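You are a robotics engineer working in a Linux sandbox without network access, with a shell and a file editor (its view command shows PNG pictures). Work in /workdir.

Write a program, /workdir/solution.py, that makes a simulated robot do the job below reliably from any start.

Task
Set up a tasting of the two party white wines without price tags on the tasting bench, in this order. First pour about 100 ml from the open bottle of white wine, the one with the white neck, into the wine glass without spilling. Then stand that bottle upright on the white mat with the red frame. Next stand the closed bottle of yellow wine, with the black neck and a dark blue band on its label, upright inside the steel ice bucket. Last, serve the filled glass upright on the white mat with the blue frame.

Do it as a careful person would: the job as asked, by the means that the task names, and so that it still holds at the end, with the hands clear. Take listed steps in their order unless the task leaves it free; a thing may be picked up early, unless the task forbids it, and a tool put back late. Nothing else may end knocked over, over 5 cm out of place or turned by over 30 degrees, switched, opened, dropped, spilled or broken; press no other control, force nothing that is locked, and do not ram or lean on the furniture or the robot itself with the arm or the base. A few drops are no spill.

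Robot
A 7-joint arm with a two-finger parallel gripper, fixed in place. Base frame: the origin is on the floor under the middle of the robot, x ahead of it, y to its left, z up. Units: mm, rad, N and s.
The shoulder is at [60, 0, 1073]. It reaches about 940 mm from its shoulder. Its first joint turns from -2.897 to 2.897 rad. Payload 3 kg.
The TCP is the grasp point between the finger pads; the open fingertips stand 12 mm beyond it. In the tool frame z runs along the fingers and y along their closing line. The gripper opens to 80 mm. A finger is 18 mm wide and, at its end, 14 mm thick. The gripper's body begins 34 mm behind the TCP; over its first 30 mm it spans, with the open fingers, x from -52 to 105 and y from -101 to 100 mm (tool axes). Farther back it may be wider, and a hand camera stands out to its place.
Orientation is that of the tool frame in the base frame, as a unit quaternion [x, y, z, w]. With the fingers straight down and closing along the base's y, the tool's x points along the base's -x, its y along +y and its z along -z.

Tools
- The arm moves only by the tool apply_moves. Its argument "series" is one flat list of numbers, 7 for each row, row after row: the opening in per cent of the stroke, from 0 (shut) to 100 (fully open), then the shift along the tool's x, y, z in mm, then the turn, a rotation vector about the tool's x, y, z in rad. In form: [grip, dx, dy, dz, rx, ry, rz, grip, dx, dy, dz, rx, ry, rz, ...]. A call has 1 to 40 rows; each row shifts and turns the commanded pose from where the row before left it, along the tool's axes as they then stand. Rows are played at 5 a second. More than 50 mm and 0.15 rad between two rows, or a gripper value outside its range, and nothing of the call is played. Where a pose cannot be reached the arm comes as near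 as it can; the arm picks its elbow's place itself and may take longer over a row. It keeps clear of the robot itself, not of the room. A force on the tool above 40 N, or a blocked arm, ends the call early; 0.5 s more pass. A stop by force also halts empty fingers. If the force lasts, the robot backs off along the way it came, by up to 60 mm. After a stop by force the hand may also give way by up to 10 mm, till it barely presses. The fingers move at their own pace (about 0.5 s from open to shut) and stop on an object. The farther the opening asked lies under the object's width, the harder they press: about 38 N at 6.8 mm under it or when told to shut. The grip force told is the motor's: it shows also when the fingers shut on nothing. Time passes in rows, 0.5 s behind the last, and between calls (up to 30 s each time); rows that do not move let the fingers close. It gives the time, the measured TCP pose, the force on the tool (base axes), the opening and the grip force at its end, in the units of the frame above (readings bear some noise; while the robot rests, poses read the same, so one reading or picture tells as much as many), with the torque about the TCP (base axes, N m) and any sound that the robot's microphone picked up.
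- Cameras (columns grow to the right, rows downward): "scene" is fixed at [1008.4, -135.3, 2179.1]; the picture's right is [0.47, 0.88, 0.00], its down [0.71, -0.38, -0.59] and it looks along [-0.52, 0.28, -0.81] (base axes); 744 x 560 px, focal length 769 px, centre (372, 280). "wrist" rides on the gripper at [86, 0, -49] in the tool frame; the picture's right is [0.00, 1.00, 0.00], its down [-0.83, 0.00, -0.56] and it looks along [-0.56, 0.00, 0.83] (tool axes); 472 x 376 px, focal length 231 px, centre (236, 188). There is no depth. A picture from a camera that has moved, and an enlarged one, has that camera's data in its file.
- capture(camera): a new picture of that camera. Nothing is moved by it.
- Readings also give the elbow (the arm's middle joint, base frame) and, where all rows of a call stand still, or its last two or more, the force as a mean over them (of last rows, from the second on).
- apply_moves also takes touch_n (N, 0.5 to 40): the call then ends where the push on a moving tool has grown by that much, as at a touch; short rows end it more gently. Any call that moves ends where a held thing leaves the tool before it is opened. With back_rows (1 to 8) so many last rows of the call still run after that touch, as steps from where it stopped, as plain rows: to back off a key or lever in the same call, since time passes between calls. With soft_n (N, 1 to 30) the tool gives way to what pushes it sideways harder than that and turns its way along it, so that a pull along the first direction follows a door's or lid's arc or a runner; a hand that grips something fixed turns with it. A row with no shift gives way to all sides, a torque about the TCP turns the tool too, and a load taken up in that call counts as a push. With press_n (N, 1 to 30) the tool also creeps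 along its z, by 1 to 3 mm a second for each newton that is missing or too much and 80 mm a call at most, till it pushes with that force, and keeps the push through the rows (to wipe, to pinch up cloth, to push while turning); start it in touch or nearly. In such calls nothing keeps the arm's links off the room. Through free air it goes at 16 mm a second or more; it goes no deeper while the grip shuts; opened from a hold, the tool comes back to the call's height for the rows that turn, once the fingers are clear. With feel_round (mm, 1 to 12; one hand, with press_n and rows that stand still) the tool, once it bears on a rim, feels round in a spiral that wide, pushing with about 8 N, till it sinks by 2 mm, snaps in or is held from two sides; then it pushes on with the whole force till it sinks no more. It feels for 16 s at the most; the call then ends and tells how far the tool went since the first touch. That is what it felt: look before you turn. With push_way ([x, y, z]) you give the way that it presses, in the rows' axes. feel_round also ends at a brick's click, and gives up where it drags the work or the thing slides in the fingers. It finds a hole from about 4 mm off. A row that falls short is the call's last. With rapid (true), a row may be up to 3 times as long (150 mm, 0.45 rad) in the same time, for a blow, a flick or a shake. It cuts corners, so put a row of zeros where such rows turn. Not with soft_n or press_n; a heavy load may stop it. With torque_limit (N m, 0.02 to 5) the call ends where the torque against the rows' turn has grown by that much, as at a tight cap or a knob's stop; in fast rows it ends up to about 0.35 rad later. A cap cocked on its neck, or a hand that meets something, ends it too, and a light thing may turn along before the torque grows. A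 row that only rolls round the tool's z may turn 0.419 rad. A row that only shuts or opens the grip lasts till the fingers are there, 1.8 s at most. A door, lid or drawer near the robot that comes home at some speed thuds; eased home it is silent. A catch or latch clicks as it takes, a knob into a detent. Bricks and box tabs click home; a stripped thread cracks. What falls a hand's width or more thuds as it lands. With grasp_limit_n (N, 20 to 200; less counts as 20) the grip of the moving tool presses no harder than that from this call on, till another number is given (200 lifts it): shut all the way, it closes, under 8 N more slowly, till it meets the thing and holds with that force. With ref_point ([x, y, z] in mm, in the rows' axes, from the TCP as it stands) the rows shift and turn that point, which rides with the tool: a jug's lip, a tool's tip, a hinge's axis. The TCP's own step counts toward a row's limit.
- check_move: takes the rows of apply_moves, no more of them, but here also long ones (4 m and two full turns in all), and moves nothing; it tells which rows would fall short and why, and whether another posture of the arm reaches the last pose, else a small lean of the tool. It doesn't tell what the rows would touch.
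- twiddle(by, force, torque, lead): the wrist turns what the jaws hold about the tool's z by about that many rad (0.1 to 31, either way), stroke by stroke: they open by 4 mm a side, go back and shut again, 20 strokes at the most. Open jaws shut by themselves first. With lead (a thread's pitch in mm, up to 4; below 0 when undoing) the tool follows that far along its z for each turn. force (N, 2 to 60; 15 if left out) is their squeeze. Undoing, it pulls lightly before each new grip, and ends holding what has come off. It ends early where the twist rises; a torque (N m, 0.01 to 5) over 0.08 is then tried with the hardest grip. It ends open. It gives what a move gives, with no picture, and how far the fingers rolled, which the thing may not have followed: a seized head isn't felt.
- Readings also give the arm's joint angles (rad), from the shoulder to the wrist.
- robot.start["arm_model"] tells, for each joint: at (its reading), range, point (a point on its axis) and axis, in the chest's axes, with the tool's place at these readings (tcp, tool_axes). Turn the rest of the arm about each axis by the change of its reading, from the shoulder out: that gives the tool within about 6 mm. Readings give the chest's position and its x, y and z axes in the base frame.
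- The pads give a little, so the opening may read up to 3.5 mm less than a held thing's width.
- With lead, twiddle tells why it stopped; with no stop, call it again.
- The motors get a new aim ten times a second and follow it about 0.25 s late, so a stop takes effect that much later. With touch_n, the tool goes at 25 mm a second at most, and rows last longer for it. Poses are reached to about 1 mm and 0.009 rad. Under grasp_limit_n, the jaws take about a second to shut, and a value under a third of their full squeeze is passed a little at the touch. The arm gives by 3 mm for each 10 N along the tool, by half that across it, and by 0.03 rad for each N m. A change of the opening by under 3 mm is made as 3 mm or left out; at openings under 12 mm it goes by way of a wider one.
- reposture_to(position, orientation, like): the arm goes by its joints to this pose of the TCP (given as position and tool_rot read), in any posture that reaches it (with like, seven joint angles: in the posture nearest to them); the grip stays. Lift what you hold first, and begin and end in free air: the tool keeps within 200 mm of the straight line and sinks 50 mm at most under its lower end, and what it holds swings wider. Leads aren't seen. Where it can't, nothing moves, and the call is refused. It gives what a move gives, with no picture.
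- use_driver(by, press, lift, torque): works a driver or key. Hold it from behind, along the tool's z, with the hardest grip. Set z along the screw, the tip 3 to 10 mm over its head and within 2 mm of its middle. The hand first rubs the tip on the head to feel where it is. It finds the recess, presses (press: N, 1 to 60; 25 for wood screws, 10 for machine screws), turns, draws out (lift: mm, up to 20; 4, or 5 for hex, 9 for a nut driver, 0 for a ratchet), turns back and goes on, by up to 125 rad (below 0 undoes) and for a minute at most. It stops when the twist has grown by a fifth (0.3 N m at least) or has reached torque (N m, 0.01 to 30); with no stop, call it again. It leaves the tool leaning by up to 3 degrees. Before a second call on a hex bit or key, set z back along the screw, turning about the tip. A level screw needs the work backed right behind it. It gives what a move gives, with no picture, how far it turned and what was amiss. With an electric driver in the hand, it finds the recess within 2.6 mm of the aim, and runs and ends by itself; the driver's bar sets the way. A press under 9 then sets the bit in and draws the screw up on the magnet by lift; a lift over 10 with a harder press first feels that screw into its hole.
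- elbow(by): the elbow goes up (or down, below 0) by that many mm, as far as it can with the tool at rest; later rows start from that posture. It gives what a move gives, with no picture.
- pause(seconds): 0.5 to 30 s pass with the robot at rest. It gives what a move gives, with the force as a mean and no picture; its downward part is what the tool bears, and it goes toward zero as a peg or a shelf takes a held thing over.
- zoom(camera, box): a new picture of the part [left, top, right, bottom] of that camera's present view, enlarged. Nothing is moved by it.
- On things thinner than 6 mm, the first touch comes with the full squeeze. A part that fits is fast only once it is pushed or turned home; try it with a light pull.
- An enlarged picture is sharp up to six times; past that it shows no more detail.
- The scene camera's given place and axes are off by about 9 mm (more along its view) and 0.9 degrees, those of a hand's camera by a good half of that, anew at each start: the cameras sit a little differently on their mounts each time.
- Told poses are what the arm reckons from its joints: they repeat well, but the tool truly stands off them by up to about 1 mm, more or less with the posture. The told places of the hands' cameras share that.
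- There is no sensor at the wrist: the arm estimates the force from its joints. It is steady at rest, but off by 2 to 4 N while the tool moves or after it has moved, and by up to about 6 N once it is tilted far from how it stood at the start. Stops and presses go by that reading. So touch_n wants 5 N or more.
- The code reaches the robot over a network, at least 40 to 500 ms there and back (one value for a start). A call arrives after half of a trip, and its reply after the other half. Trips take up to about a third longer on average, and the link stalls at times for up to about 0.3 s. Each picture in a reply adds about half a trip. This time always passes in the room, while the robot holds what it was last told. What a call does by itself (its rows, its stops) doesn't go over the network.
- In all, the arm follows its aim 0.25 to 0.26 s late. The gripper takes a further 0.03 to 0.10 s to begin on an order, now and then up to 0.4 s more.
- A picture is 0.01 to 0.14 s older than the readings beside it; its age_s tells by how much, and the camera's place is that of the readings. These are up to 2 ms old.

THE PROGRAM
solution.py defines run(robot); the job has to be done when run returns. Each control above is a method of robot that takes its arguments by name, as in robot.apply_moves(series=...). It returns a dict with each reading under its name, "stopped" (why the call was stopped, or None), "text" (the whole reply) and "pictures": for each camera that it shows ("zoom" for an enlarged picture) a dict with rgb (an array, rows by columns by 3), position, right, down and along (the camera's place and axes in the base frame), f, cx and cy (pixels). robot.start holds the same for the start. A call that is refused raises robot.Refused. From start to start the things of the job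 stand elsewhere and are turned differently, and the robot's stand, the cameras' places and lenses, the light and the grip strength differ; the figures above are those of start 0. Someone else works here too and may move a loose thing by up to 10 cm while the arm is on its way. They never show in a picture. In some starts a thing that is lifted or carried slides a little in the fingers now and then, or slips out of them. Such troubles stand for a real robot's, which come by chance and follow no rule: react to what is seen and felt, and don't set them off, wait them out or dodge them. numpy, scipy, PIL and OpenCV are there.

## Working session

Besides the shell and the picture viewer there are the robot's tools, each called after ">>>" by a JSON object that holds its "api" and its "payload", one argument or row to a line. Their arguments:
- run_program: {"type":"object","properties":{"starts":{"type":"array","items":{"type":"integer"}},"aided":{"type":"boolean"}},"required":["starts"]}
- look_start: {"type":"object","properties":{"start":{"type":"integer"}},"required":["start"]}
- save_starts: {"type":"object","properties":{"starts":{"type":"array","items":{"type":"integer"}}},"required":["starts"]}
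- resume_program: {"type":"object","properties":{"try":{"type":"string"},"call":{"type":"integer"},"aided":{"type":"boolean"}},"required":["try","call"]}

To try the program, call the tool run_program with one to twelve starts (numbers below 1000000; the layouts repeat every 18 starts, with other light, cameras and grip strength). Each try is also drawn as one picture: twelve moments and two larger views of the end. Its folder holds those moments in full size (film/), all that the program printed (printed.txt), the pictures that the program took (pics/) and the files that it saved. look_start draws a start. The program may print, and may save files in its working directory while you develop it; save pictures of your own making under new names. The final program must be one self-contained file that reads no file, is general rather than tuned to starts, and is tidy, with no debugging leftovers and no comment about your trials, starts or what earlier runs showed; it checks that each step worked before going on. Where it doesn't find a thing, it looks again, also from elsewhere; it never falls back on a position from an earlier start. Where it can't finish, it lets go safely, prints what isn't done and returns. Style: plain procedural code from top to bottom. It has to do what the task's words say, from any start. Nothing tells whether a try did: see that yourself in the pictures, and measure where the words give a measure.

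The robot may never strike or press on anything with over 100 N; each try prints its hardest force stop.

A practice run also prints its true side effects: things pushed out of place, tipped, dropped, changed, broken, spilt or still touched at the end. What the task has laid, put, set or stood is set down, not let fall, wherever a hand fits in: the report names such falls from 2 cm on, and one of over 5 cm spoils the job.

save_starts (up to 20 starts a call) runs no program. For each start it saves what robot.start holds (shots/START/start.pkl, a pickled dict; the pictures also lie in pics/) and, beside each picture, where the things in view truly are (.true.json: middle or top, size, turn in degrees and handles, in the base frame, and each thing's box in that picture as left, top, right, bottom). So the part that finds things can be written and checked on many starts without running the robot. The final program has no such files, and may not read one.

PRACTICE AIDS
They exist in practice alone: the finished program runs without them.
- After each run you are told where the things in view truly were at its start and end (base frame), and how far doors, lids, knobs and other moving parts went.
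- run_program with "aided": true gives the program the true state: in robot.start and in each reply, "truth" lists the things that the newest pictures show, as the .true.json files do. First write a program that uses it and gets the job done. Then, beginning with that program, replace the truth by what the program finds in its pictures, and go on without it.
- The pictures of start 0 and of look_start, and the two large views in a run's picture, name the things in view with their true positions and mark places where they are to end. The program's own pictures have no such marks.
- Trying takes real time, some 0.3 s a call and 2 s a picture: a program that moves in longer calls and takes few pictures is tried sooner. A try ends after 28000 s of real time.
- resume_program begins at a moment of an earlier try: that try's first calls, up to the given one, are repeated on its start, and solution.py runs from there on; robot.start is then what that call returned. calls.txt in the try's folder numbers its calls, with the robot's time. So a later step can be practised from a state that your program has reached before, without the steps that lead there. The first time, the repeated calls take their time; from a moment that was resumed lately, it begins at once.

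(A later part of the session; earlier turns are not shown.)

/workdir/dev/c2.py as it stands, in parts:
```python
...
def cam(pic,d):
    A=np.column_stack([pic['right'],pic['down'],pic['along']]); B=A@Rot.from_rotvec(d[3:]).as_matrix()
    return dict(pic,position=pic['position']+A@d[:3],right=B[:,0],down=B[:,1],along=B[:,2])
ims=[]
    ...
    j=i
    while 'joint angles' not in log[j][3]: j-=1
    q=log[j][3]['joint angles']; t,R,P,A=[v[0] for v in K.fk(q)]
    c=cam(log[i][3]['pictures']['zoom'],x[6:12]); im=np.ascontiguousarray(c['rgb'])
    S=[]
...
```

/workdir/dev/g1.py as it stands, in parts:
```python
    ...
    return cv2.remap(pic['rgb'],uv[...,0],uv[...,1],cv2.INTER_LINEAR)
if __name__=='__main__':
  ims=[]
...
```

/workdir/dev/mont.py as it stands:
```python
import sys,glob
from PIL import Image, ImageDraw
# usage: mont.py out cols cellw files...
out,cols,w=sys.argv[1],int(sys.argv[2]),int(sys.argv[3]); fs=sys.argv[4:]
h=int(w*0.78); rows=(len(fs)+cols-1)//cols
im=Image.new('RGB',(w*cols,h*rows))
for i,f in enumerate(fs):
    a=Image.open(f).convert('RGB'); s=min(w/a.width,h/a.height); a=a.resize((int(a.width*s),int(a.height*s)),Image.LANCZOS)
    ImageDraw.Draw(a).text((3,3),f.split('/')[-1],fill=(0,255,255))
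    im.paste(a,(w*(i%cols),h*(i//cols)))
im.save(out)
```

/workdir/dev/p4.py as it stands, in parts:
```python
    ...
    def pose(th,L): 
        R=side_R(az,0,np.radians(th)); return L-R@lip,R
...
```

```bash
cd /workdir; mkdir -p src; cat > dev/layouts.py <<'EOF'
NAMES=['open bottle','glass','red mat','closed bottle','bucket','blue mat']
LAY=[dict(zip(NAMES,v)) for v in [
((187,559),(385,479),(295,374),(576,80),(646,308),(426,245)),
((84,521),(329,356),(327,602),(617,62),(615,334),(467,448)),
((132,622),(277,600),(350,735),(451,191),(525,386),(287,335)),
((134,476),(257,339),(241,535),(566,-1),(641,222),(374,435)),
((142,448),(398,375),(193,547),(399,173),(568,243),(219,354)),
((227,592),(383,553),(403,711),(538,197),(648,393),(443,443)),
((180,520),(334,404),(257,689),(500,228),(649,395),(414,470)),
((73,573),(425,435),(214,643),(397,167),(532,330),(315,390)),
((47,518),(143,595),(274,682),(308,233),(501,362),(199,375)),
((216,532),(329,459),(409,659),(495,197),(659,334),(305,327)),
((192,542),(410,556),(273,648),(602,141),(639,397),(391,401)),
((604,240),(508,131),(705,310),(496,-295),(751,-209),(560,-49)),
((124,539),(223,440),(254,682),(507,103),(588,378),(293,349)),
((81,571),(426,493),(352,636),(607,91),(573,319),(378,280)),
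((115,593),(188,482),(296,716),(563,194),(610,426),(401,486)),
((154,560),(252,477),(308,607),(442,179),(630,390),(320,336)),
((112,608),(246,512),(250,720),(494,242),(602,403),(356,296)),
((176,715),(147,533),(299,670),(339,218),(491,372),(215,393))]]
EOF
cat > src/1_head.py <<'EOF'
"""Wine tasting: pour 100 ml, then set the two bottles and the glass in their places.

Lengths are in mm, angles in rad, volumes in ml. Heights of shapes count from their foot.
"""
from types import SimpleNamespace

import cv2
import numpy as np
from scipy.ndimage import gaussian_filter1d
from scipy.optimize import least_squares
from scipy.spatial.transform import Rotation

UP = np.array([0.0, 0.0, 1.0])
BENCH_GUESS = 930.0             # first guess of the bench's height; the survey measures it
MAT_FRAME = 39.05               # from a mat's middle to the middle of its printed frame
MAT_TOP = 1.5
MATS = ("red mat", "blue mat")

# profile: (height, radius) of the outline. rings: (height, radius, half angle of the visible arc).
# solids: (radius, top) of cylinders that enclose the thing.
SHAPES = {
    "open bottle": dict(
        profile=[(6, 37.3), (186, 37.3), (200, 34.5), (210, 27.5), (218, 20.0), (226, 16.0),
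                 (238, 14.8), (275, 15.0), (277, 12.6), (293, 12.6)],
        levels=[*range(12, 190, 16), 196, 205, 214, 232, 243, 250, 257, 264, 271, 283, 289],
        rings=[(2, 36.0, 1.2), (239, 15.0, 1.2), (276, 15.0, 1.2)],
        solids=[(37.5, 205), (28, 222), (16, 294)]),
    "closed bottle": dict(
        profile=[(6, 37.3), (184, 37.3), (200, 33.0), (210, 26.0), (220, 17.5), (228, 15.0),
                 (238, 14.6), (296, 14.8)],
        levels=[*range(12, 190, 16), 196, 205, 214, 232, *range(242, 295, 7)],
        rings=[(2, 36.0, 1.2), (238, 14.6, 1.2)],
        solids=[(37.5, 205), (28, 222), (16, 297)]),
    "glass": dict(
        profile=[(15, 3.8), (82, 3.8), (90, 10.0), (100, 20.5), (110, 30.0), (120, 36.0), (130, 39.3),
                 (140, 40.3), (150, 40.0), (160, 38.8), (170, 37.2), (185, 34.5), (205, 31.0)],
        levels=[25, 40, 55, 70, *range(106, 200, 8)],
        rings=[(204.5, 30.5, np.pi), (1, 36.5, np.pi)],
        solids=[(41, 206)]),
    "bucket": dict(
        profile=[(6, 74.0), (175, 88.0), (190, 88.0)],
        levels=[*range(15, 170, 20)],
        rings=[(187, 93.0, np.pi), (2, 72.0, 1.2)],
        solids=[(99, 192)]),
}


class Trouble(Exception):
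    """A step can't be done or didn't work."""

EOF
cat > src/2_arm.py <<'EOF'

# ---------------------------------------------------------------- the arm's model

# Balls (x, y, z, radius) that enclose the hand and the wrist, in the tool frame.
HAND_BALLS = np.array(
    [(0, y, -55, 23) for y in np.linspace(-81, 81, 7)]
    + [(0, y, -80, 33) for y in np.linspace(-74, 74, 5)]
    + [(0, 100, -95, 20), (0, 70, -125, 25), (10, -75, -130, 35), (-33, 0, -52, 20), (55, 0, -78, 16),
       (90, 0, -62, 22), (0, 0, -120, 47), (0, 0, -160, 47), (0, 0, -200, 51), (0, 0, -235, 51)], float)
# Balls (back along the forearm, out along the wrist's axis, radius), from the wrist's middle.
FOREARM_BALLS = np.array(
    [(0, -15, 52), (0, 30, 54), (0, 78, 54), (60, 80, 48), (125, 72, 46), (190, 45, 58), (255, 0, 62),
     (320, 0, 62), (384, 0, 62)], float)
MAST = (-133.0, 165.0, 32.0)    # x, y and radius of the camera mast on the robot's stand


def turn(vector):
    return Rotation.from_rotvec(vector).as_matrix()


def heading(angle):
    """Level unit vector(s) with this azimuth."""
    return np.stack([np.cos(angle), np.sin(angle), np.zeros_like(angle)], -1)


def attitude(azimuth, pitch=0.0, roll=0.0):
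    """Tool axes: fingers along the azimuth and pitched down, the camera on top, then rolled."""
    z = heading(azimuth) * np.cos(pitch) - UP * np.sin(pitch)
    x = heading(azimuth) * np.sin(pitch) + UP * np.cos(pitch)
    return np.column_stack([x, np.cross(z, x), z]) @ turn([0, 0, roll])


def arm_model(start):
    model, chest = start["arm_model"], np.array(start["chest position"], float)
    axes = np.array(model["axis"], float)
    axes /= np.linalg.norm(axes, axis=1, keepdims=True)
    return SimpleNamespace(
        at=np.array(model["at"]), range=np.array(model["range"]), points=np.array(model["point"]) + chest,
        axes=axes, skews=np.array([np.cross(np.eye(3), a) for a in axes]), tcp=np.array(model["tcp"]) + chest,
        tool=Rotation.from_matrix(np.array(model["tool_axes"]).T).as_matrix())


def forward(arm, q):
    """For rows of joint angles: the TCP, the tool's axes, and each joint's point and axis."""
    rot, shift = np.tile(np.eye(3), (len(q), 1, 1)), np.zeros((len(q), 3))
    points, axes = [], []
    for i, skew in enumerate(arm.skews):
        points.append(rot @ arm.points[i] + shift)
        axes.append(rot @ arm.axes[i])
        angle = (q[:, i] - arm.at[i])[:, None, None]
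        rot = rot @ (np.eye(3) + np.sin(angle) * skew + (1 - np.cos(angle)) * (skew @ skew))
        shift = points[-1] - rot @ arm.points[i]
    return rot @ arm.tcp + shift, rot @ arm.tool, np.stack(points, 1), np.stack(axes, 1)


def solve(arm, q, place, rot, rounds, relax=0.0):
    """Joint angles near q for the tool pose(s), and how far each still misses.

    With relax, the spare freedom draws the joints away from their limits.
    """
    middle, half = arm.range.mean(1), np.ptp(arm.range, axis=1) / 2
    for k in range(rounds + 1):
        tcp, tool, points, axes = forward(arm, q)
        twist = Rotation.from_matrix(rot @ tool.transpose(0, 2, 1)).as_rotvec()
        miss = np.hstack([(place - tcp) / 300, twist])
        if k == rounds:
            return q, np.linalg.norm(miss, axis=1)
        jac = np.concatenate([np.cross(axes, tcp[:, None] - points) / 300, axes], 2)
        inverse = jac @ np.linalg.inv(jac.transpose(0, 2, 1) @ jac + 1e-3 * np.eye(6))
        pull = -(relax if k < rounds - 3 else 0.0) * ((q - middle) / half) ** 3
        step = pull + (inverse @ (miss[..., None] - jac.transpose(0, 2, 1) @ pull[..., None]))[..., 0]
        step *= np.minimum(1, 0.4 / (np.abs(step).max(1, keepdims=True) + 1e-9))
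        q = np.clip(q + step, arm.range[:, 0], arm.range[:, 1])


def shape_balls(name):
    """Heights and radii of balls on a thing's axis that fill its outline."""
    heights, radii = np.array(SHAPES[name]["profile"]).T
    if name == "bucket":
        return np.array([70.0, 100.0, 130.0]), np.array([78.0, 88.0, 90.0])
    if name == "glass":
        return np.array([5.0, 60.0, 135.0, 175.0]), np.array([37.0, 8.0, 41.0, 38.0])
    at = np.array([20, 45, 70, 95, 120, 145, 165, 183, 222, 240, 260, 280], float)
    return at, np.interp(at, heights, radii)


def robot_balls(arm, q, width, load=None):
    """Balls round the robot for rows of joint angles: middles, radii and the part that each is of."""
    tcp, tool, points, axes = forward(arm, q)
    fingers = [(0, side * (width / 2 + out), z, 12) for side in (-1, 1) for out, z in ((8, 1), (14, -20))]
    riding, parts = np.vstack([HAND_BALLS, fingers]), ["hand"] * (len(HAND_BALLS) + 4)
    if load is not None:
        heights, radii = shape_balls(load.name)
        riding = np.vstack([riding, np.column_stack([load.foot + heights[:, None] * load.axis, radii])])
        parts += ["load"] * len(radii)
    forearm = (points[:, 4:5] - FOREARM_BALLS[:, :1] * axes[:, 4:5] + FOREARM_BALLS[:, 1:2] * axes[:, 5:6])
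    upper = points[:, 1:2] + np.array([[0], [0.3], [0.6], [0.85]]) * (points[:, 2:3] - points[:, 1:2])
    elbow = points[:, 3:4] + np.array([[-50], [50]]) * axes[:, 3:4]
    middles = np.concatenate([tcp[:, None] + riding[:, :3] @ tool.transpose(0, 2, 1), forearm, upper, elbow], 1)
    radii = np.concatenate([riding[:, 3], FOREARM_BALLS[:, 2], [85, 70, 65, 65, 70, 70]])
    return middles, radii, np.array(parts + ["arm"] * (len(radii) - len(parts)))

EOF
cat > src/3_vision.py <<'EOF'

# ---------------------------------------------------------------- pictures

def make_view(job, picture, camera):
    """A picture with its camera's data and the robot's own bulk at that time."""
    middles, radii, _ = robot_balls(job.arm, joints(job)[None], job.reading["width"], job.load)
    return SimpleNamespace(
        camera=camera, rgb=np.asarray(picture["rgb"], np.float32), origin=np.array(picture["position"], float),
        axes=np.column_stack([picture["right"], picture["down"], picture["along"]]), f=picture["f"],
        centre=np.array([picture["cx"], picture["cy"]]) - 0.5, balls=np.column_stack([middles[0], radii]))


def frame(job, view):
    """The camera's place and axes, corrected for how it sits on its mount."""
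    fix = job.fix[view.camera]
    return view.origin + view.axes @ fix[:3], view.axes @ turn(fix[3:])


def project(job, view, points):
    """Pixels and depths of points."""
    origin, axes = frame(job, view)
    local = (points - origin.astype(points.dtype)) @ axes.astype(points.dtype)
    depth = np.maximum(local[..., 2], 1.0)
    return local[..., :2] * (view.f / depth)[..., None] + view.centre.astype(points.dtype), depth


def rays(job, view, pixels):
    """The camera's place and, for each pixel, the step along its ray per unit of depth."""
    origin, axes = frame(job, view)
    flat = (pixels - view.centre) / view.f
    return origin, np.concatenate([flat, np.ones_like(flat[..., :1])], -1) @ axes.T


def sample(image, pixels):
    """An image's values at an (n, m, 2) array of pixels; zero outside it."""
    return cv2.remap(image, np.ascontiguousarray(pixels, np.float32), None, cv2.INTER_LINEAR)


def free_depth(job, view, but):
    """For each pixel, the depth of the robot or of a solid thing other than the one named."""
    balls = [view.balls]
    for name, foot in job.at.items():
        if name not in (but, "glass", *MATS):
            heights, radii = shape_balls(name)
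            balls.append(np.column_stack([foot + heights[:, None] * UP, radii]))
    balls = np.vstack(balls)
    rows, columns = view.rgb.shape[:2]
    pixels = np.stack(np.meshgrid(np.arange(1.5, columns, 4), np.arange(1.5, rows, 4)), -1)
    origin, steps = rays(job, view, pixels)
    length = np.linalg.norm(steps, axis=-1, keepdims=True)
    offsets = balls[:, :3] - origin
    outside = (offsets ** 2).sum(1) - (balls[:, 3] + 2) ** 2
    along = steps / length @ offsets.T
    depth = np.where((along > 0) & (outside > 0) & (along ** 2 > outside), along / length, 1e4).min(-1)
    depth = cv2.resize(depth.astype(np.float32), (columns, rows), interpolation=cv2.INTER_NEAREST)
    depth[:2] = depth[-2:] = depth[:, :2] = depth[:, -2:] = 0
    return depth


# ---------------------------------------------------------------- mats and calibration

def frame_colour(rgb, name):
    """How strongly each pixel has the colour of this mat's frame."""
    red, green, blue = np.moveaxis(np.log(rgb + 12), -1, 0)
    return red - green if name == "red mat" else blue - red


def find_mat(job, views, name, middle, span):
    """The best match for a mat within span of middle: its score, foot and yaw."""
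    ticks = np.arange(-span - 50, span + 51, 2, dtype=np.float32)
    x, y = np.meshgrid(middle[0] + ticks, middle[1] + ticks)
    plane = np.stack([x, y, np.full_like(x, job.bench + MAT_TOP)], -1).astype(np.float32)
    ridges, seen = np.zeros(x.shape, np.float32), np.zeros(x.shape, np.float32)
    for view in views:
        pixels, depth = project(job, view, plane)
        rgb = sample(view.rgb, pixels)
        visible = sample(free_depth(job, view, name), pixels) > depth
        pale = cv2.dilate(((rgb.min(-1) > 0.5 * rgb.max(-1)) & (rgb.min(-1) > 40)).astype(np.uint8), np.ones((7, 7)))
        ridge = cv2.morphologyEx(frame_colour(rgb, name), cv2.MORPH_TOPHAT, np.ones((7, 7)))
        ridges += np.clip(ridge / 0.5 - 0.2, 0, 1) * pale * visible
        seen += visible
    u, v = np.meshgrid(np.arange(-60, 61, 2), np.arange(-60, 61, 2))
    best = (0.0, np.append(middle[:2], job.bench), 0.0)
    for yaw in np.radians(np.arange(0, 90, 5)):
        reach = np.maximum(abs(u * np.cos(yaw) + v * np.sin(yaw)), abs(v * np.cos(yaw) - u * np.sin(yaw)))
        band = (abs(reach - MAT_FRAME) < 2).astype(np.float32)
        beside = (abs(abs(reach - MAT_FRAME) - 7.5) < 1.5).astype(np.float32)
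        band, beside = band / band.sum(), beside / beside.sum()
        score = cv2.filter2D(ridges, -1, band - beside) / np.maximum(cv2.filter2D(seen, -1, band), 0.5)
        score = score[25:-25, 25:-25]
        i, j = np.unravel_index(score.argmax(), score.shape)
        if score[i, j] > best[0]:
            best = (float(score[i, j]), np.array([x[0, j + 25], y[i + 25, 0], job.bench], float), yaw)
    return best


def frame_pixels(job, view, name, foot, yaw):
    """Pixels on the middle line of a mat's frame, and the azimuth of the side that each is on."""
    sides = np.repeat(yaw + np.arange(4) * np.pi / 2, 9)
    along = np.tile(np.linspace(-26, 26, 9), 4)[:, None]
    across = MAT_FRAME + np.arange(-10, 10.01, 0.2)
    points = foot + MAT_TOP * UP + along * heading(sides + np.pi / 2)
    pixels, depth = project(job, view, points[:, None] + across[:, None] * heading(sides)[:, None])
    visible = (sample(free_depth(job, view, name), pixels) > depth).all(1)
    shade = gaussian_filter1d(np.log(sample(view.rgb, pixels)[..., 1] + 12), 3, axis=1)
    dip = gaussian_filter1d(np.minimum(shade[:, :-44], shade[:, 44:]) - shade[:, 22:-22], 2, axis=1)
    good = visible & (dip.max(1) > 0.25)
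    return pixels[np.arange(len(sides)), dip.argmax(1) + 22][good], sides[good]


def calibrate(job, sightings):
    """Fit both cameras' mounting errors, the bench's height and the mats to (view, mat, foot, yaw) sightings."""
    marks = [(view, MATS.index(name), *frame_pixels(job, view, name, foot, yaw)) for view, name, foot, yaw in sightings]
    first = [next((*foot[:2], yaw) for _, seen, foot, yaw in sightings if seen == name) for name in MATS]

    def misfit(values):
        job.fix = {"wrist": values[:6], "scene": values[6:12]}
        errors = [values[:12] / np.repeat([4, 0.008, 10, 0.016], 3) * 0.3, [(values[12] - BENCH_GUESS) * 0.3]]
        for view, k, pixels, sides in marks:
            x, y, yaw = values[13 + 3 * k:16 + 3 * k]
            origin, steps = rays(job, view, pixels)
            points = origin + steps * ((values[12] + MAT_TOP - origin[2]) / steps[:, 2:])
            outward = heading(yaw + np.round((sides - yaw) / (np.pi / 2)) * np.pi / 2)
            errors.append((((points - [x, y, 0]) * outward).sum(1) - MAT_FRAME) / 3)
        return np.concatenate(errors)

    values = np.concatenate([np.zeros(12), [job.bench], *first])
    for loss, scale in (("soft_l1", 1.0), ("cauchy", 0.3)):
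        values = least_squares(misfit, values, loss=loss, f_scale=scale, x_scale="jac").x
    error = 3 * np.median(abs(misfit(values)[13:]))
    job.bench = values[12]
    for k, name in enumerate(MATS):
        job.at[name] = np.array([*values[13 + 3 * k:15 + 3 * k], job.bench])
    return error


# ---------------------------------------------------------------- round things

def outline(name, feet, eye):
    """Points on the outlines of things standing at feet, as seen from eye, and normals across them."""
    shape = SHAPES[name]
    heights, radii = np.array(shape["profile"]).T
    z = np.tile(shape["levels"], 2).astype(float)
    r = np.interp(z, heights, radii)
    slope = (np.interp(z + 1, heights, radii) - np.interp(z - 1, heights, radii)) / 2
    to_eye = eye - feet
    facing = np.arctan2(to_eye[:, 1], to_eye[:, 0])[:, None]
    cosine = (r + slope * (to_eye[:, 2:] - z)) / np.hypot(to_eye[:, :1], to_eye[:, 1:2])
    outward = heading(facing + np.repeat([-1, 1], len(z) // 2) * np.arccos(np.clip(cosine, -1, 1)))
    points = [feet[:, None] + outward * r[:, None] + z[:, None] * UP]
    normals = [(outward - slope[:, None] * UP) * (abs(cosine) < 1)[..., None]]
    for height, radius, arc in shape["rings"]:
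        count = int(arc * np.sqrt(radius) * 1.4)
        angles = facing + (np.arange(count) + 0.5 - count / 2) * 2 * arc / count
        points.append(feet[:, None] + heading(angles) * radius + height * UP)
        normals.append(np.cross(heading(angles + np.pi / 2), points[-1] - eye))
    return np.concatenate(points, 1), np.concatenate(normals, 1)


def edge_field(view, blur):
    """Strength and doubled direction of the edges round each pixel, saturating at clear edges."""
    image = cv2.GaussianBlur(np.log(view.rgb + 15), (0, 0), max(0.6, 0.35 * blur))
    gx, gy = cv2.Sobel(image, -1, 1, 0) / 8, cv2.Sobel(image, -1, 0, 1) / 8
    tensor = np.stack([(gx * gx - gy * gy).sum(-1), (2 * gx * gy).sum(-1), (gx * gx + gy * gy).sum(-1)], -1)
    tensor = cv2.GaussianBlur(tensor, (0, 0), blur)
    return tensor[..., :2] / (tensor[..., 2:] + (0.08 / max(blur, 1.0)) ** 2)


def colour_cues(name, rgb):
    """(heights on the axis, map of the pixels that suit the thing there) for a bottle's colours."""
    red, green, blue = np.moveaxis(cv2.GaussianBlur(rgb, (0, 0), 1.0), -1, 0)
    bright, dull = np.maximum(np.maximum(red, green), blue), np.minimum(np.minimum(red, green), blue)
    if name == "open bottle":
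        return [((30, 60, 90, 120, 150, 180, 200), (green > 0.8 * red) & (blue < 0.55 * green) & (green > 20)),
                ((246, 254, 262), (dull > 0.6 * bright) & (bright > 60))]
    if name == "closed bottle":
        return [((30, 60, 90, 120, 150, 180), (green < 0.85 * red) & (blue < 0.5 * green) & (red > 35)),
                ((245, 255, 265, 275), (bright < 75) & (bright - dull < 25))]
    return []


def match(job, views, name, feet, tolerance):
    """How well the views show the thing at each of the feet, and how many whole views' worth that rests on."""
    total, seen = np.zeros(len(feet)), np.zeros(len(feet))
    for view in views:
        origin, axes = frame(job, view)
        distance = np.linalg.norm(feet.mean(0) + 150 * UP - origin)
        field = edge_field(view, max(0.8, tolerance * view.f / distance))
        free, cues = free_depth(job, view, name), colour_cues(name, view.rgb)
        for first in range(0, len(feet), 4000):
            part = slice(first, first + 4000)
            points, normals = outline(name, feet[part], origin)
            pixels, depth = project(job, view, points)
            nx, ny = normals @ axes[:, 0], normals @ axes[:, 1]
            visible = (sample(free, pixels) > depth) & (nx * nx + ny * ny > 1e-9)
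            edges = sample(field, pixels)
            fit = (edges[..., 0] * (nx * nx - ny * ny) + edges[..., 1] * 2 * nx * ny) / (nx * nx + ny * ny + 1e-9)
            score = (fit * visible).mean(1)
            for heights, suits in cues:
                pixels, depth = project(job, view, feet[part, None] + np.array(heights)[:, None] * UP)
                hits = (sample(suits.astype(np.float32), pixels) - 0.6) * (sample(free, pixels) > depth)
                score += 0.25 * hits.mean(1)
            total[part] += score
            seen[part] += visible.mean(1)
    return total, seen


def grid(middle, span, step):
    """Level grid of places within span of middle."""
    ticks = np.arange(-span, span + step / 2, step)
    offsets = np.stack(np.meshgrid(ticks, ticks, [0.0]), -1).reshape(-1, 3)
    return middle + offsets[np.linalg.norm(offsets, axis=1) <= span]

EOF
cat > dev/t1.py <<'EOF'
import sys,glob,pickle,time
for f in ('1_head','2_arm','3_vision'): exec(open(f'src/{f}.py').read())
exec(open('dev/layouts.py').read())
np.set_printoptions(precision=1,suppress=True,linewidth=170)
def joints(job): return np.array(job.reading['joint angles'])
def load(st):
    log=pickle.load(open(glob.glob(f'runs/00[89]_start{st}/log.pkl')[0],'rb')); s=log[0][3]
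    job=SimpleNamespace(arm=arm_model(s),reading=s,load=None,at={},bench=BENCH_GUESS,fix={'wrist':np.zeros(6),'scene':np.zeros(6)})
    V=[make_view(job,s['pictures'][c],c) for c in ('wrist','scene')]; Z=[]
    for t,p,R,r in log[1:]:
        if 'joint angles' in r: job.reading=r
        for c,pic in r['pictures'].items():
            (Z if c=='zoom' else V).append(make_view(job,pic,'wrist' if pic['rgb'].shape[0]==376 else 'scene'))
    return job,V,Z
def cal(job,V,Z,L,zoom=False):
    S=[];out=[]
    for n in MATS:
        for v in V:
            sc,foot,yaw=find_mat(job,[v],n,np.array([450.,300]),600); e=np.linalg.norm(foot[:2]-L[n]); out.append(f'{sc:.2f}'+('' if e<35 else '!'))
            if sc>0.4 and e<35: S.append((v,n,foot,yaw))
        if zoom:
          for v in Z:
            sc,foot,yaw=find_mat(job,[v],n,np.array(L[n],float),40)
            if sc>0.4: S.append((v,n,foot,yaw))
    return calibrate(job,S),out
if __name__=='__main__':
  for st in range(18,36):
    job,V,Z=load(st); L=LAY[st%18]; t=time.time()
    e,out=cal(job,V,Z,L)
    print(st,' '.join(out),'e %.2f'%e,'z %.1f'%job.bench,job.fix['wrist']*np.repeat([1,1000],3),[(job.at[n][:2]-L[n]).round(1).tolist() for n in MATS],'%.1fs'%(time.time()-t))
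    pickle.dump((job.fix,job.bench,job.at),open(f'dev/cal{st}.pkl','wb'))
EOF
python3 dev/t1.py
```

```text
18 0.58 0.68 0.33 0.19 0.11 0.67 0.39! 0.66! 0.30! 0.24 0.42 0.66! e 0.11 z 929.9 [ 0.2  0.9 -7.5 -2.1  3.1  1.2] [[4.8, -3.3], [2.9, 6.4]] 8.0s
19 0.08! 0.89 0.37 0.25 0.17! 0.88 0.28 0.72 0.30! 0.26! 0.38 0.72 e 0.10 z 929.9 [0. 0. 0. 0. 0. 0.] [[12.5, 14.6], [15.3, 16.2]] 7.5s
20 0.33 0.89 0.34 0.21 0.53 0.88 0.67 0.94 0.65 0.83 0.82 0.94 e 0.09 z 930.2 [ 6.  -2.1  2.7 -3.3 -2.3  2.8] [[-0.5, 0.6], [-0.6, 0.9]] 7.9s
21 0.29 0.44 0.30 0.39 0.32 0.43 0.24! 0.30 0.29 0.32! 0.55 0.30 e 0.15 z 929.8 [-0.   1.5 -5.1 -2.1 -0.7 -0.5] [[-5.4, 4.9], [-6.4, 4.5]] 8.4s
22 0.58 0.83 0.22 0.14! 0.29 0.83 0.69! 0.60 0.24 0.34 0.42 0.60 e 0.11 z 929.8 [ -0.4   2.3  -5.6 -19.3   0.8   3.5] [[-0.9, -0.6], [-1.4, -0.6]] 8.5s
23 0.14! 0.47 0.29 0.16 0.29 0.47 0.41 0.36 0.41 0.53 0.72 0.36 e 0.10 z 930.0 [ 3.4 -2.4 -4.3 -1.   5.6 -6.4] [[-5.8, 8.4], [1.0, -1.2]] 8.3s
24 0.81 0.41 0.69 0.69 0.47 0.40 0.51! 0.47 0.45! 0.51! 0.76 0.47 e 0.10 z 930.1 [ 4.8 -1.9  4.7 -2.3 -7.4 -5.6] [[0.8, -0.8], [-0.2, -1.1]] 8.0s
25 0.36 0.71 0.42 0.25 0.20 0.71 0.32! 0.41 0.34! 0.50 0.63 0.40 e 0.10 z 930.1 [ 0.2  1.2  7.8 -2.2  4.8  5.5] [[0.7, 0.0], [1.8, -1.3]] 8.2s
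26 0.31 0.87 0.41 0.56 0.64 0.87 0.56 0.82 0.75 0.81 0.81 0.82 e 0.10 z 930.1 [ 2.5 -0.  -0.2  6.   4.1  7.4] [[-0.9, -1.7], [-1.1, -1.2]] 8.4s
27 0.44! 0.85 0.13 0.23! 0.15! 0.85 0.16! 0.90 0.34 0.56 0.52 0.90 e 0.12 z 929.8 [ 2.9  2.  -7.2 -0.6  2.7  6.9] [[-1.4, -0.9], [-1.4, 0.1]] 8.3s
28 0.28! 0.43 0.17 0.20! 0.13 0.43 0.28! 0.60 0.24! 0.36 0.47 0.60 e 0.09 z 929.9 [-0.1  0.6 -5.5 -0.  -1.9  0.8] [[-2.5, 9.7], [-3.7, 8.0]] 7.9s
29 0.12! 0.61 0.49 0.27! 0.20! 0.61 0.36 0.44! 0.23! 0.59 0.76 0.44! e 0.09 z 929.8 [-1.5  3.2 -4.5 -3.5 -2.3 -4. ] [[2.3, -1.2], [2.4, -1.7]] 8.3s
30 0.75 0.51 0.21 0.27 0.32 0.51 0.48 0.51 0.23! 0.45 0.50 0.51 e 0.07 z 930.0 [ 0.4  0.4  3.5 -0.9  8.2 -8.6] [[0.4, 0.2], [0.1, -0.1]] 8.1s
31 0.18 0.91 0.34 0.13! 0.10! 0.91 0.18! 0.64 0.22! 0.40 0.49 0.62 e 0.12 z 929.9 [-8.6  1.7 -7.5 -1.3 -7.3  0.4] [[0.5, -0.6], [-0.4, -0.9]] 8.3s
32 0.10 0.42 0.17 0.13! 0.11! 0.42 0.19! 0.55 0.19! 0.17! 0.27 0.54 e 0.07 z 930.0 [0. 0. 0. 0. 0. 0.] [[-7.3, 1.1], [-3.2, 2.6]] 7.6s
33 0.83 0.86 0.34 0.16 0.23 0.86 0.68 0.59 0.25! 0.41 0.48 0.59 e 0.08 z 930.0 [ 4.4 -0.7 -2.2 -2.6 -1.8 -1.5] [[-1.8, 0.7], [-1.1, 0.8]] 8.3s
34 0.12! 0.73 0.16 0.05! 0.08! 0.73 0.25! 0.56 0.15! 0.30 0.39 0.57 e 0.10 z 930.0 [0. 0. 0. 0. 0. 0.] [[12.6, -4.5], [10.6, -6.5]] 8.2s
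35 0.27 0.65 0.20 0.13! 0.22 0.65 0.34 0.60 0.40 0.57 0.48 0.60 e 0.08 z 929.8 [-0.5  2.7 -2.8 -5.  -0.1  0.5] [[0.8, -1.1], [-1.1, -0.4]] 8.2s
```

```bash
cd /workdir; python3 dev/mont.py pics/a.png 4 472 $(ls runs/009_start34/pics/*wrist.png) $(ls runs/009_start32/pics/*wrist.png | tail -2) $(ls runs/009_start34/pics/*zoom.png | head -2)
```

```text
(no output)
```

View /workdir/pics/a.png

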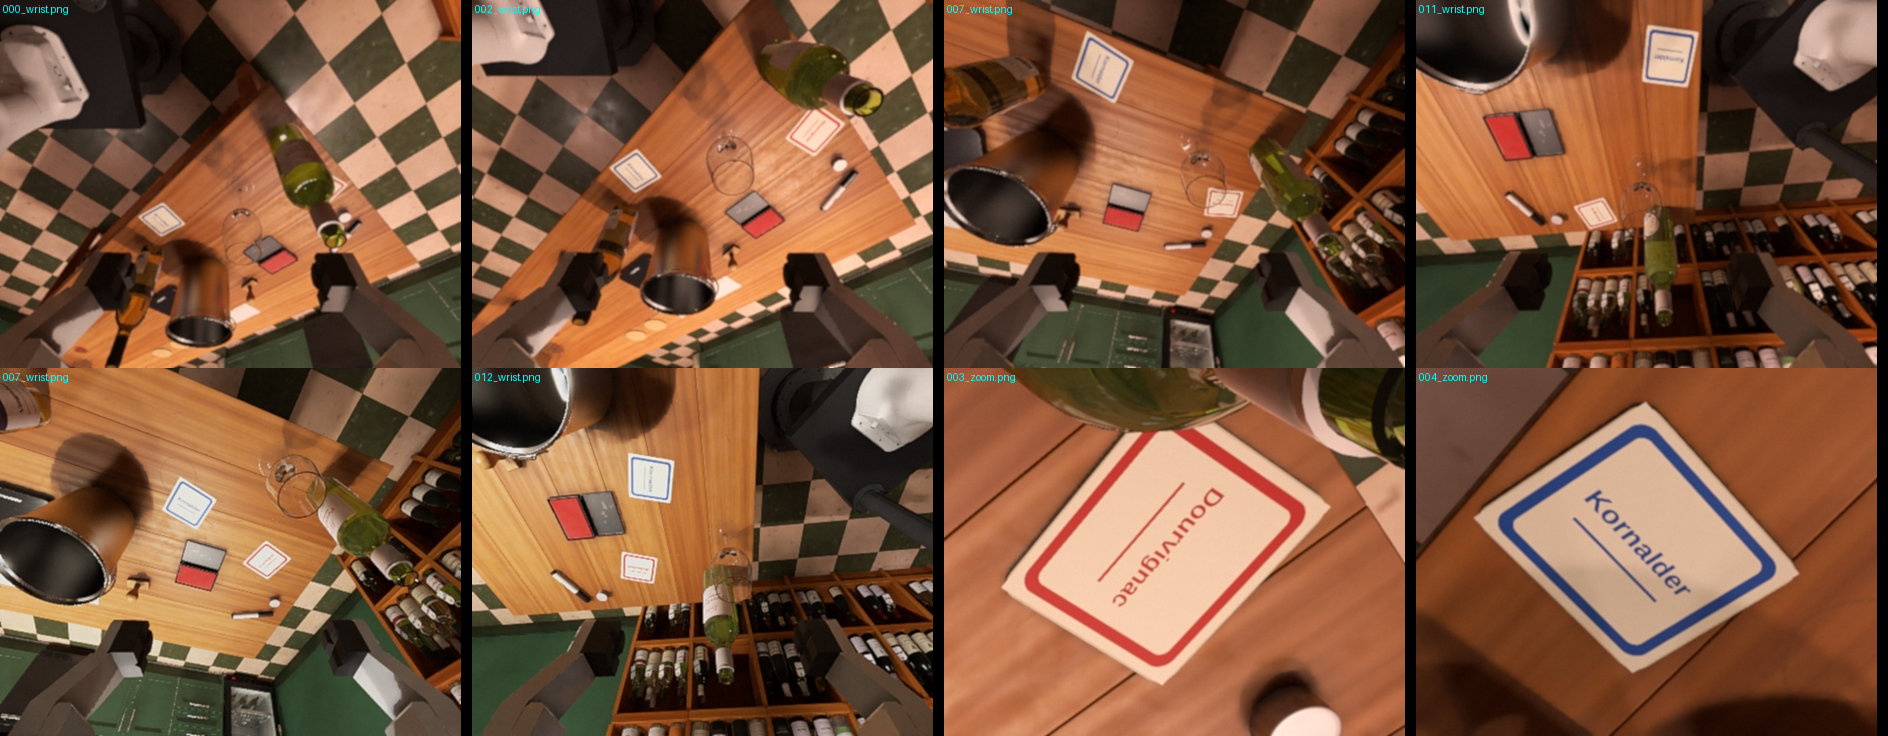

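```bash
cd /workdir; python3 - <<'EOF'
s=open('src/3_vision.py').read()
old=s[s.index("        pale = cv2.dilate"):s.index("        seen += visible\n    u, v")]
new='''        tint = cv2.morphologyEx(frame_colour(rgb, name), cv2.MORPH_TOPHAT, np.ones((7, 7)))
        dark = cv2.morphologyEx(np.log(rgb[..., 1] + 12), cv2.MORPH_BLACKHAT, np.ones((7, 7)))
        ridges += np.clip(np.minimum(tint, dark) / 0.25 - 0.2, 0, 1) * visible
'''
s=s.replace(old,new)
open('src/3_vision.py','w').write(s)
EOF
sed -i 's/e,out=cal(job,V,Z,L)/e,out=cal(job,V[:5],Z,L,True)/' dev/t1.py; python3 dev/t1.py
cat > dev/t2.py <<'EOF'
exec(open('dev/t1.py').read().split("if __name__")[0])
for st in range(18,36):
    job,V,Z=load(st); L=LAY[st%18]; t=time.time(); V=V[:5]
    job.fix,job.bench,job.at=pickle.load(open(f'dev/cal{st}.pkl','rb'))
    G=grid((job.at['red mat']+job.at['blue mat'])/2,700,5); d=np.hypot(G[:,0]-60,G[:,1]); G=G[(d>280)&(d<900)]
    out=[]
    for n in ('bucket','open bottle','closed bottle','glass'):
        tot,seen=match(job,V,n,G,2.0); sc=tot/(seen+1)
        e=np.linalg.norm(G[:,:2]-L[n],axis=1); i=np.argmax(sc*(e<12))
        out.append(f'{n[:3]} {sc[i]:.2f}/{sc[e>30].max():.2f} s{seen[i]:.1f} {(G[i,:2]-L[n]).round().astype(int)}')
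        job.at[n]=G[i]
    print(st,' | '.join(out),'%.0fs'%(time.time()-t),flush=True)
EOF
timeout 400 python3 dev/t2.py
```

```text
18 0.86 0.87 0.75 0.54 0.39 0.81 0.90! 0.52 0.65 0.86 e 0.13 z 930.0 [ 5.2 -3.8 -9.2 -2.5  2.4  0.2] [[-0.1, 0.0], [0.1, 0.1]] 6.8s
19 0.31! 0.96 0.81 0.66 0.48 0.66 0.90 0.45 0.69 0.86 e 0.12 z 930.1 [ 3.9  1.5  3.1 -6.  12.9 -1.8] [[1.3, -0.8], [2.0, -1.6]] 6.7s
20 0.52 0.95 0.64 0.50 0.83 0.92 0.98 0.93 0.96 0.95 e 0.16 z 930.2 [ 3.9 -2.5  2.5 -4.1  1.3  5.4] [[-0.2, -0.3], [-0.7, 0.8]] 6.8s
21 0.61 0.85 0.56 0.81 0.75 0.47 0.71 0.75 0.72 0.91 e 0.10 z 930.0 [ -0.8  -2.8 -10.3   4.3  -2.1  -5.2] [[0.9, -0.8], [1.0, -1.4]] 6.9s
22 0.80 0.91 0.50 0.35 0.70 0.86 0.70 0.62 0.73 0.74 e 0.12 z 929.8 [ -2.6   1.4  -5.1 -19.3   2.6   7.2] [[-0.5, -0.4], [-0.5, -0.6]] 7.0s
23 0.27! 0.76 0.63 0.48 0.63 0.86 0.58 0.84 0.92 0.96 e 0.13 z 930.0 [ 3.6 -2.7 -4.4 -1.5  5.4 -6.4] [[1.8, -0.1], [1.0, -1.3]] 7.2s
24 0.93 0.80 0.91 0.94 0.81 0.67 0.82 0.73 0.75 0.93 e 0.13 z 930.1 [ 4.8 -0.8  5.1 -0.3 -7.3 -6.9] [[0.6, -0.9], [-0.4, -0.8]] 7.0s
25 0.76 0.89 0.81 0.64 0.57 0.62 0.78 0.73 0.88 0.92 e 0.12 z 930.0 [ 0.4  1.   8.8 -2.2  3.2 10.4] [[1.6, -0.1], [1.4, -1.4]] 7.1s
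26 0.60 0.94 0.66 0.87 0.89 0.93 0.95 0.94 0.94 0.96 e 0.12 z 930.0 [ 3.1  0.3 -0.3  6.2  3.   7.1] [[-0.8, -1.5], [-1.0, -1.3]] 6.9s
27 0.53! 0.91 0.40 0.62 0.48 0.46 0.98 0.79 0.90 0.88 e 0.11 z 929.8 [ 5.1  3.1 -6.6  0.9 -3.  13. ] [[-1.3, 0.6], [-2.4, 0.8]] 6.9s
28 0.46! 0.79 0.42! 0.37 0.43 0.29 0.85 0.56 0.80 0.85 e 0.09 z 929.9 [ 3.5 -0.7 -9.  13.5 -1.8 -6. ] [[-0.5, -1.0], [0.1, -1.0]] 6.8s
29 0.30! 0.90 0.79 0.39! 0.50 0.83 0.37! 0.60 0.90 0.95 e 0.11 z 929.8 [-0.9  1.7 -4.7 -6.5 -4.  -3.2] [[2.4, -1.7], [2.4, -1.6]] 6.8s
30 0.96 0.63 0.50 0.70 0.78 0.87 0.64 0.57 0.89 0.92 e 0.11 z 930.0 [-0.1  2.3  4.9  3.9  9.  -8. ] [[0.7, 0.3], [0.2, -0.0]] 7.1s
31 0.53 0.98 0.79 0.41! 0.29! 0.45 0.92 0.46 0.80 0.90 e 0.13 z 929.9 [ -4.6   3.6  -7.1   2.6 -15.    2.2] [[0.7, 0.0], [-1.3, -1.0]] 7.0s
32 0.44! 0.74 0.51 0.27 0.30 0.22 0.89 0.35 0.50 0.71 e 0.07 z 929.8 [-4.3  1.  -5.  -4.   5.4 -2.6] [[0.2, 0.2], [1.5, 0.5]] 6.9s
33 0.98 0.97 0.76 0.42 0.63 0.94 0.81 0.57 0.86 0.90 e 0.12 z 930.0 [ 4.9 -2.7 -3.1 -7.  -3.6 -0.2] [[-1.1, 0.5], [-1.1, 0.8]] 7.2s
34 0.36! 0.93 0.48 0.18! 0.22! 0.09 0.64 0.26 0.73 0.85 e 0.08 z 929.8 [ 2.7  2.  -2.6 -3.3  1.2 -2.5] [[-0.4, -1.4], [0.6, -1.9]] 7.0s
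35 0.60 0.87 0.55 0.40 0.59 0.83 0.94 0.88 0.94 0.91 e 0.12 z 929.8 [-3.4  2.1 -2.4 -5.5  5.6 -2. ] [[-0.2, -0.8], [-0.4, -0.6]] 7.2s
18 buc 0.49/0.20 s4.4 [0 2] | ope 0.55/0.29 s3.7 [-1  1] | clo 0.62/0.39 s4.2 [0 0] | gla 0.27/0.33 s4.2 [1 1] 7s
19 buc 0.50/0.22 s4.3 [4 0] | ope 0.48/0.29 s2.4 [ 5 -2] | clo 0.51/0.38 s2.3 [ 2 -3] | gla 0.30/0.31 s4.5 [ 0 -2] 6s
20 buc 0.53/0.21 s4.6 [-2 -1] | ope 0.47/0.22 s4.0 [ 1 -2] | clo 0.53/0.44 s2.9 [ 2 -1] | gla 0.31/0.27 s4.7 [1 0] 6s
21 buc 0.44/0.23 s3.1 [-3 -3] | ope 0.52/0.28 s4.8 [-1 -2] | clo 0.55/0.47 s2.5 [2 0] | gla 0.31/0.30 s4.8 [1 0] 7s
22 buc 0.44/0.23 s3.1 [-3  2] | ope 0.49/0.23 s3.9 [-2  2] | clo 0.62/0.40 s3.3 [ 1 -3] | gla 0.25/0.32 s4.5 [-3  0] 7s
23 buc 0.51/0.23 s4.4 [ 1 -2] | ope 0.54/0.27 s3.9 [ 2 -1] | clo 0.58/0.46 s3.0 [ 1 -1] | gla 0.28/0.37 s4.3 [ 1 -2] 6s
24 buc 0.49/0.20 s4.0 [-3 -1] | ope 0.64/0.25 s4.7 [ 1 -1] | clo 0.55/0.49 s2.8 [1 1] | gla 0.36/0.29 s4.8 [2 0] 6s
25 buc 0.47/0.24 s3.9 [4 1] | ope 0.51/0.24 s4.8 [3 3] | clo 0.66/0.45 s3.2 [ 4 -1] | gla 0.26/0.30 s4.9 [1 1] 6s
26 buc 0.50/0.25 s4.1 [0 0] | ope 0.60/0.23 s4.9 [-1 -1] | clo 0.67/0.48 s3.9 [-2 -1] | gla 0.30/0.29 s4.6 [-2 -3] 6s
27 buc 0.51/0.22 s4.2 [-4  0] | ope 0.58/0.20 s4.9 [-1  2] | clo 0.49/0.48 s3.0 [-5 -3] | gla 0.29/0.30 s4.8 [-4  0] 6s
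28 buc 0.51/0.20 s4.3 [3 1] | ope 0.54/0.25 s4.9 [0 1] | clo 0.48/0.43 s1.7 [ 0 -3] | gla 0.20/0.31 s4.7 [2 2] 6s
29 buc 0.44/0.27 s4.2 [9 8] | ope 0.60/0.23 s5.0 [ 1 -1] | clo 0.55/0.46 s2.5 [-1 -1] | gla 0.32/0.29 s4.8 [ 2 -2] 6s
30 buc 0.54/0.23 s4.1 [-4 -2] | ope 0.48/0.26 s3.9 [0 2] | clo 0.55/0.41 s2.9 [ 2 -2] | gla 0.30/0.31 s4.2 [1 1] 6s
31 buc 0.52/0.19 s4.5 [-3 -2] | ope 0.57/0.22 s3.3 [-1  1] | clo 0.46/0.47 s2.1 [-2 -4] | gla 0.28/0.28 s4.9 [-1 -1] 7s
32 buc 0.51/0.21 s4.3 [4 0] | ope 0.45/0.22 s4.9 [-1  3] | clo 0.52/0.34 s2.5 [1 2] | gla 0.27/0.27 s4.8 [ 1 -1] 6s
33 buc 0.52/0.25 s4.4 [-2  2] | ope 0.44/0.25 s3.9 [-1  2] | clo 0.62/0.42 s3.3 [-4  3] | gla 0.26/0.32 s3.9 [1 0] 7s
34 buc 0.50/0.22 s4.3 [ 1 -2] | ope 0.47/0.24 s4.9 [ 1 -2] | clo 0.60/0.45 s2.8 [-1 -1] | gla 0.23/0.30 s4.9 [ 2 -1] 7s
35 buc 0.48/0.20 s4.1 [-4 -1] | ope 0.54/0.25 s4.3 [1 1] | clo 0.59/0.45 s3.6 [-2 -2] | gla 0.28/0.33 s4.8 [ 0 -2] 7s
```

```bash
cd /workdir; cat > dev/t3.py <<'EOF'
exec(open('dev/t1.py').read().split("if __name__")[0])
tests={'rim':('glass',np.arange(198,211,1.),np.arange(27,36,.5),np.pi),'foot':('glass',np.arange(-2,7,1.),np.arange(32,41,.5),np.pi),
'brim':('bucket',np.arange(178,196,1.),np.arange(84,100,1.),np.pi),'bfoot':('bucket',np.arange(-2,14,1.),np.arange(62,84,1.),1.2),
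'mouth':('open bottle',np.arange(286,298,1.),np.arange(8,16,.5),np.pi),'top':('closed bottle',np.arange(290,300,1.),np.arange(6,17,.5),np.pi)}
acc={k:0 for k in tests}; lev={n:0 for n in SHAPES}; dr=np.arange(-6,6.1,1)
for st in range(18,36):
    job,V,Z=load(st); L=LAY[st%18]; V=V[:5]
    job.fix,job.bench,job.at=pickle.load(open(f'dev/cal{st}.pkl','rb'))
    off=np.mean([job.at[n][:2]-L[n] for n in MATS],0)
    for v in V:
        F=edge_field(v,0.8); o,A=frame(job,v)
        def sc(P,N):
            px,d=project(job,v,P); nx,ny=N@A[:,0],N@A[:,1]; e=sample(F,px)
            return (e[...,0]*(nx*nx-ny*ny)+e[...,1]*2*nx*ny)/(nx*nx+ny*ny+1e-9)
        for k,(n,zs,rs,arc) in tests.items():
            foot=np.array([*(L[n]+off),job.bench]); a=np.arctan2(*(o-foot)[1::-1])+np.linspace(-arc,arc,40)
            zz,rr=np.meshgrid(zs,rs,indexing='ij'); P=foot+rr.reshape(-1,1,1)*heading(a)+zz.reshape(-1,1,1)*UP
            acc[k]=acc[k]+sc(P,np.cross(heading(a+np.pi/2),P-o)).mean(1).reshape(zz.shape)/90
        for n in ('glass','bucket'):
            foot=np.array([[*(L[n]+off),job.bench]]); P,N=outline(n,foot,o); m=2*len(SHAPES[n]['levels']); P,N=P[:,:m],N[:,:m]
            s=sc(P+dr[:,None,None]*N*[1,1,0],np.repeat(N,len(dr),0)); lev[n]=lev[n]+(s[:,:m//2]+s[:,m//2:])/180
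for k,(n,zs,rs,arc) in tests.items():
    i,j=np.unravel_index(acc[k].argmax(),acc[k].shape); print(k,zs[i],rs[j],'%.2f'%acc[k].max())
for n in ('glass','bucket'): print(n,[(z,float(dr[i]),round(float(m),2)) for z,i,m in zip(SHAPES[n]['levels'],lev[n].argmax(0),lev[n].max(0))])
EOF
python3 dev/t3.py
```

```text
rim 205.0 31.0 0.55
foot -1.0 38.0 0.07
brim 189.0 90.0 0.64
bfoot -1.0 78.0 0.31
mouth 293.0 12.0 0.43
top 296.0 11.5 0.33
glass [(25, 1.0, 0.05), (40, 1.0, 0.05), (55, 1.0, -0.05), (70, 3.0, -0.18), (106, -3.0, 0.1), (114, -1.0, 0.3), (122, -1.0, 0.42), (130, -1.0, 0.5), (138, 0.0, 0.48), (146, 0.0, 0.56), (154, -1.0, 0.64), (162, -1.0, 0.66), (170, 0.0, 0.67), (178, 0.0, 0.62), (186, 1.0, 0.59), (194, 1.0, 0.57)]
bucket [(15, 4.0, 0.54), (35, 4.0, 0.62), (55, 3.0, 0.59), (75, 2.0, 0.59), (95, 2.0, 0.61), (115, 1.0, 0.55), (135, 1.0, 0.45), (155, 1.0, 0.43)]
```

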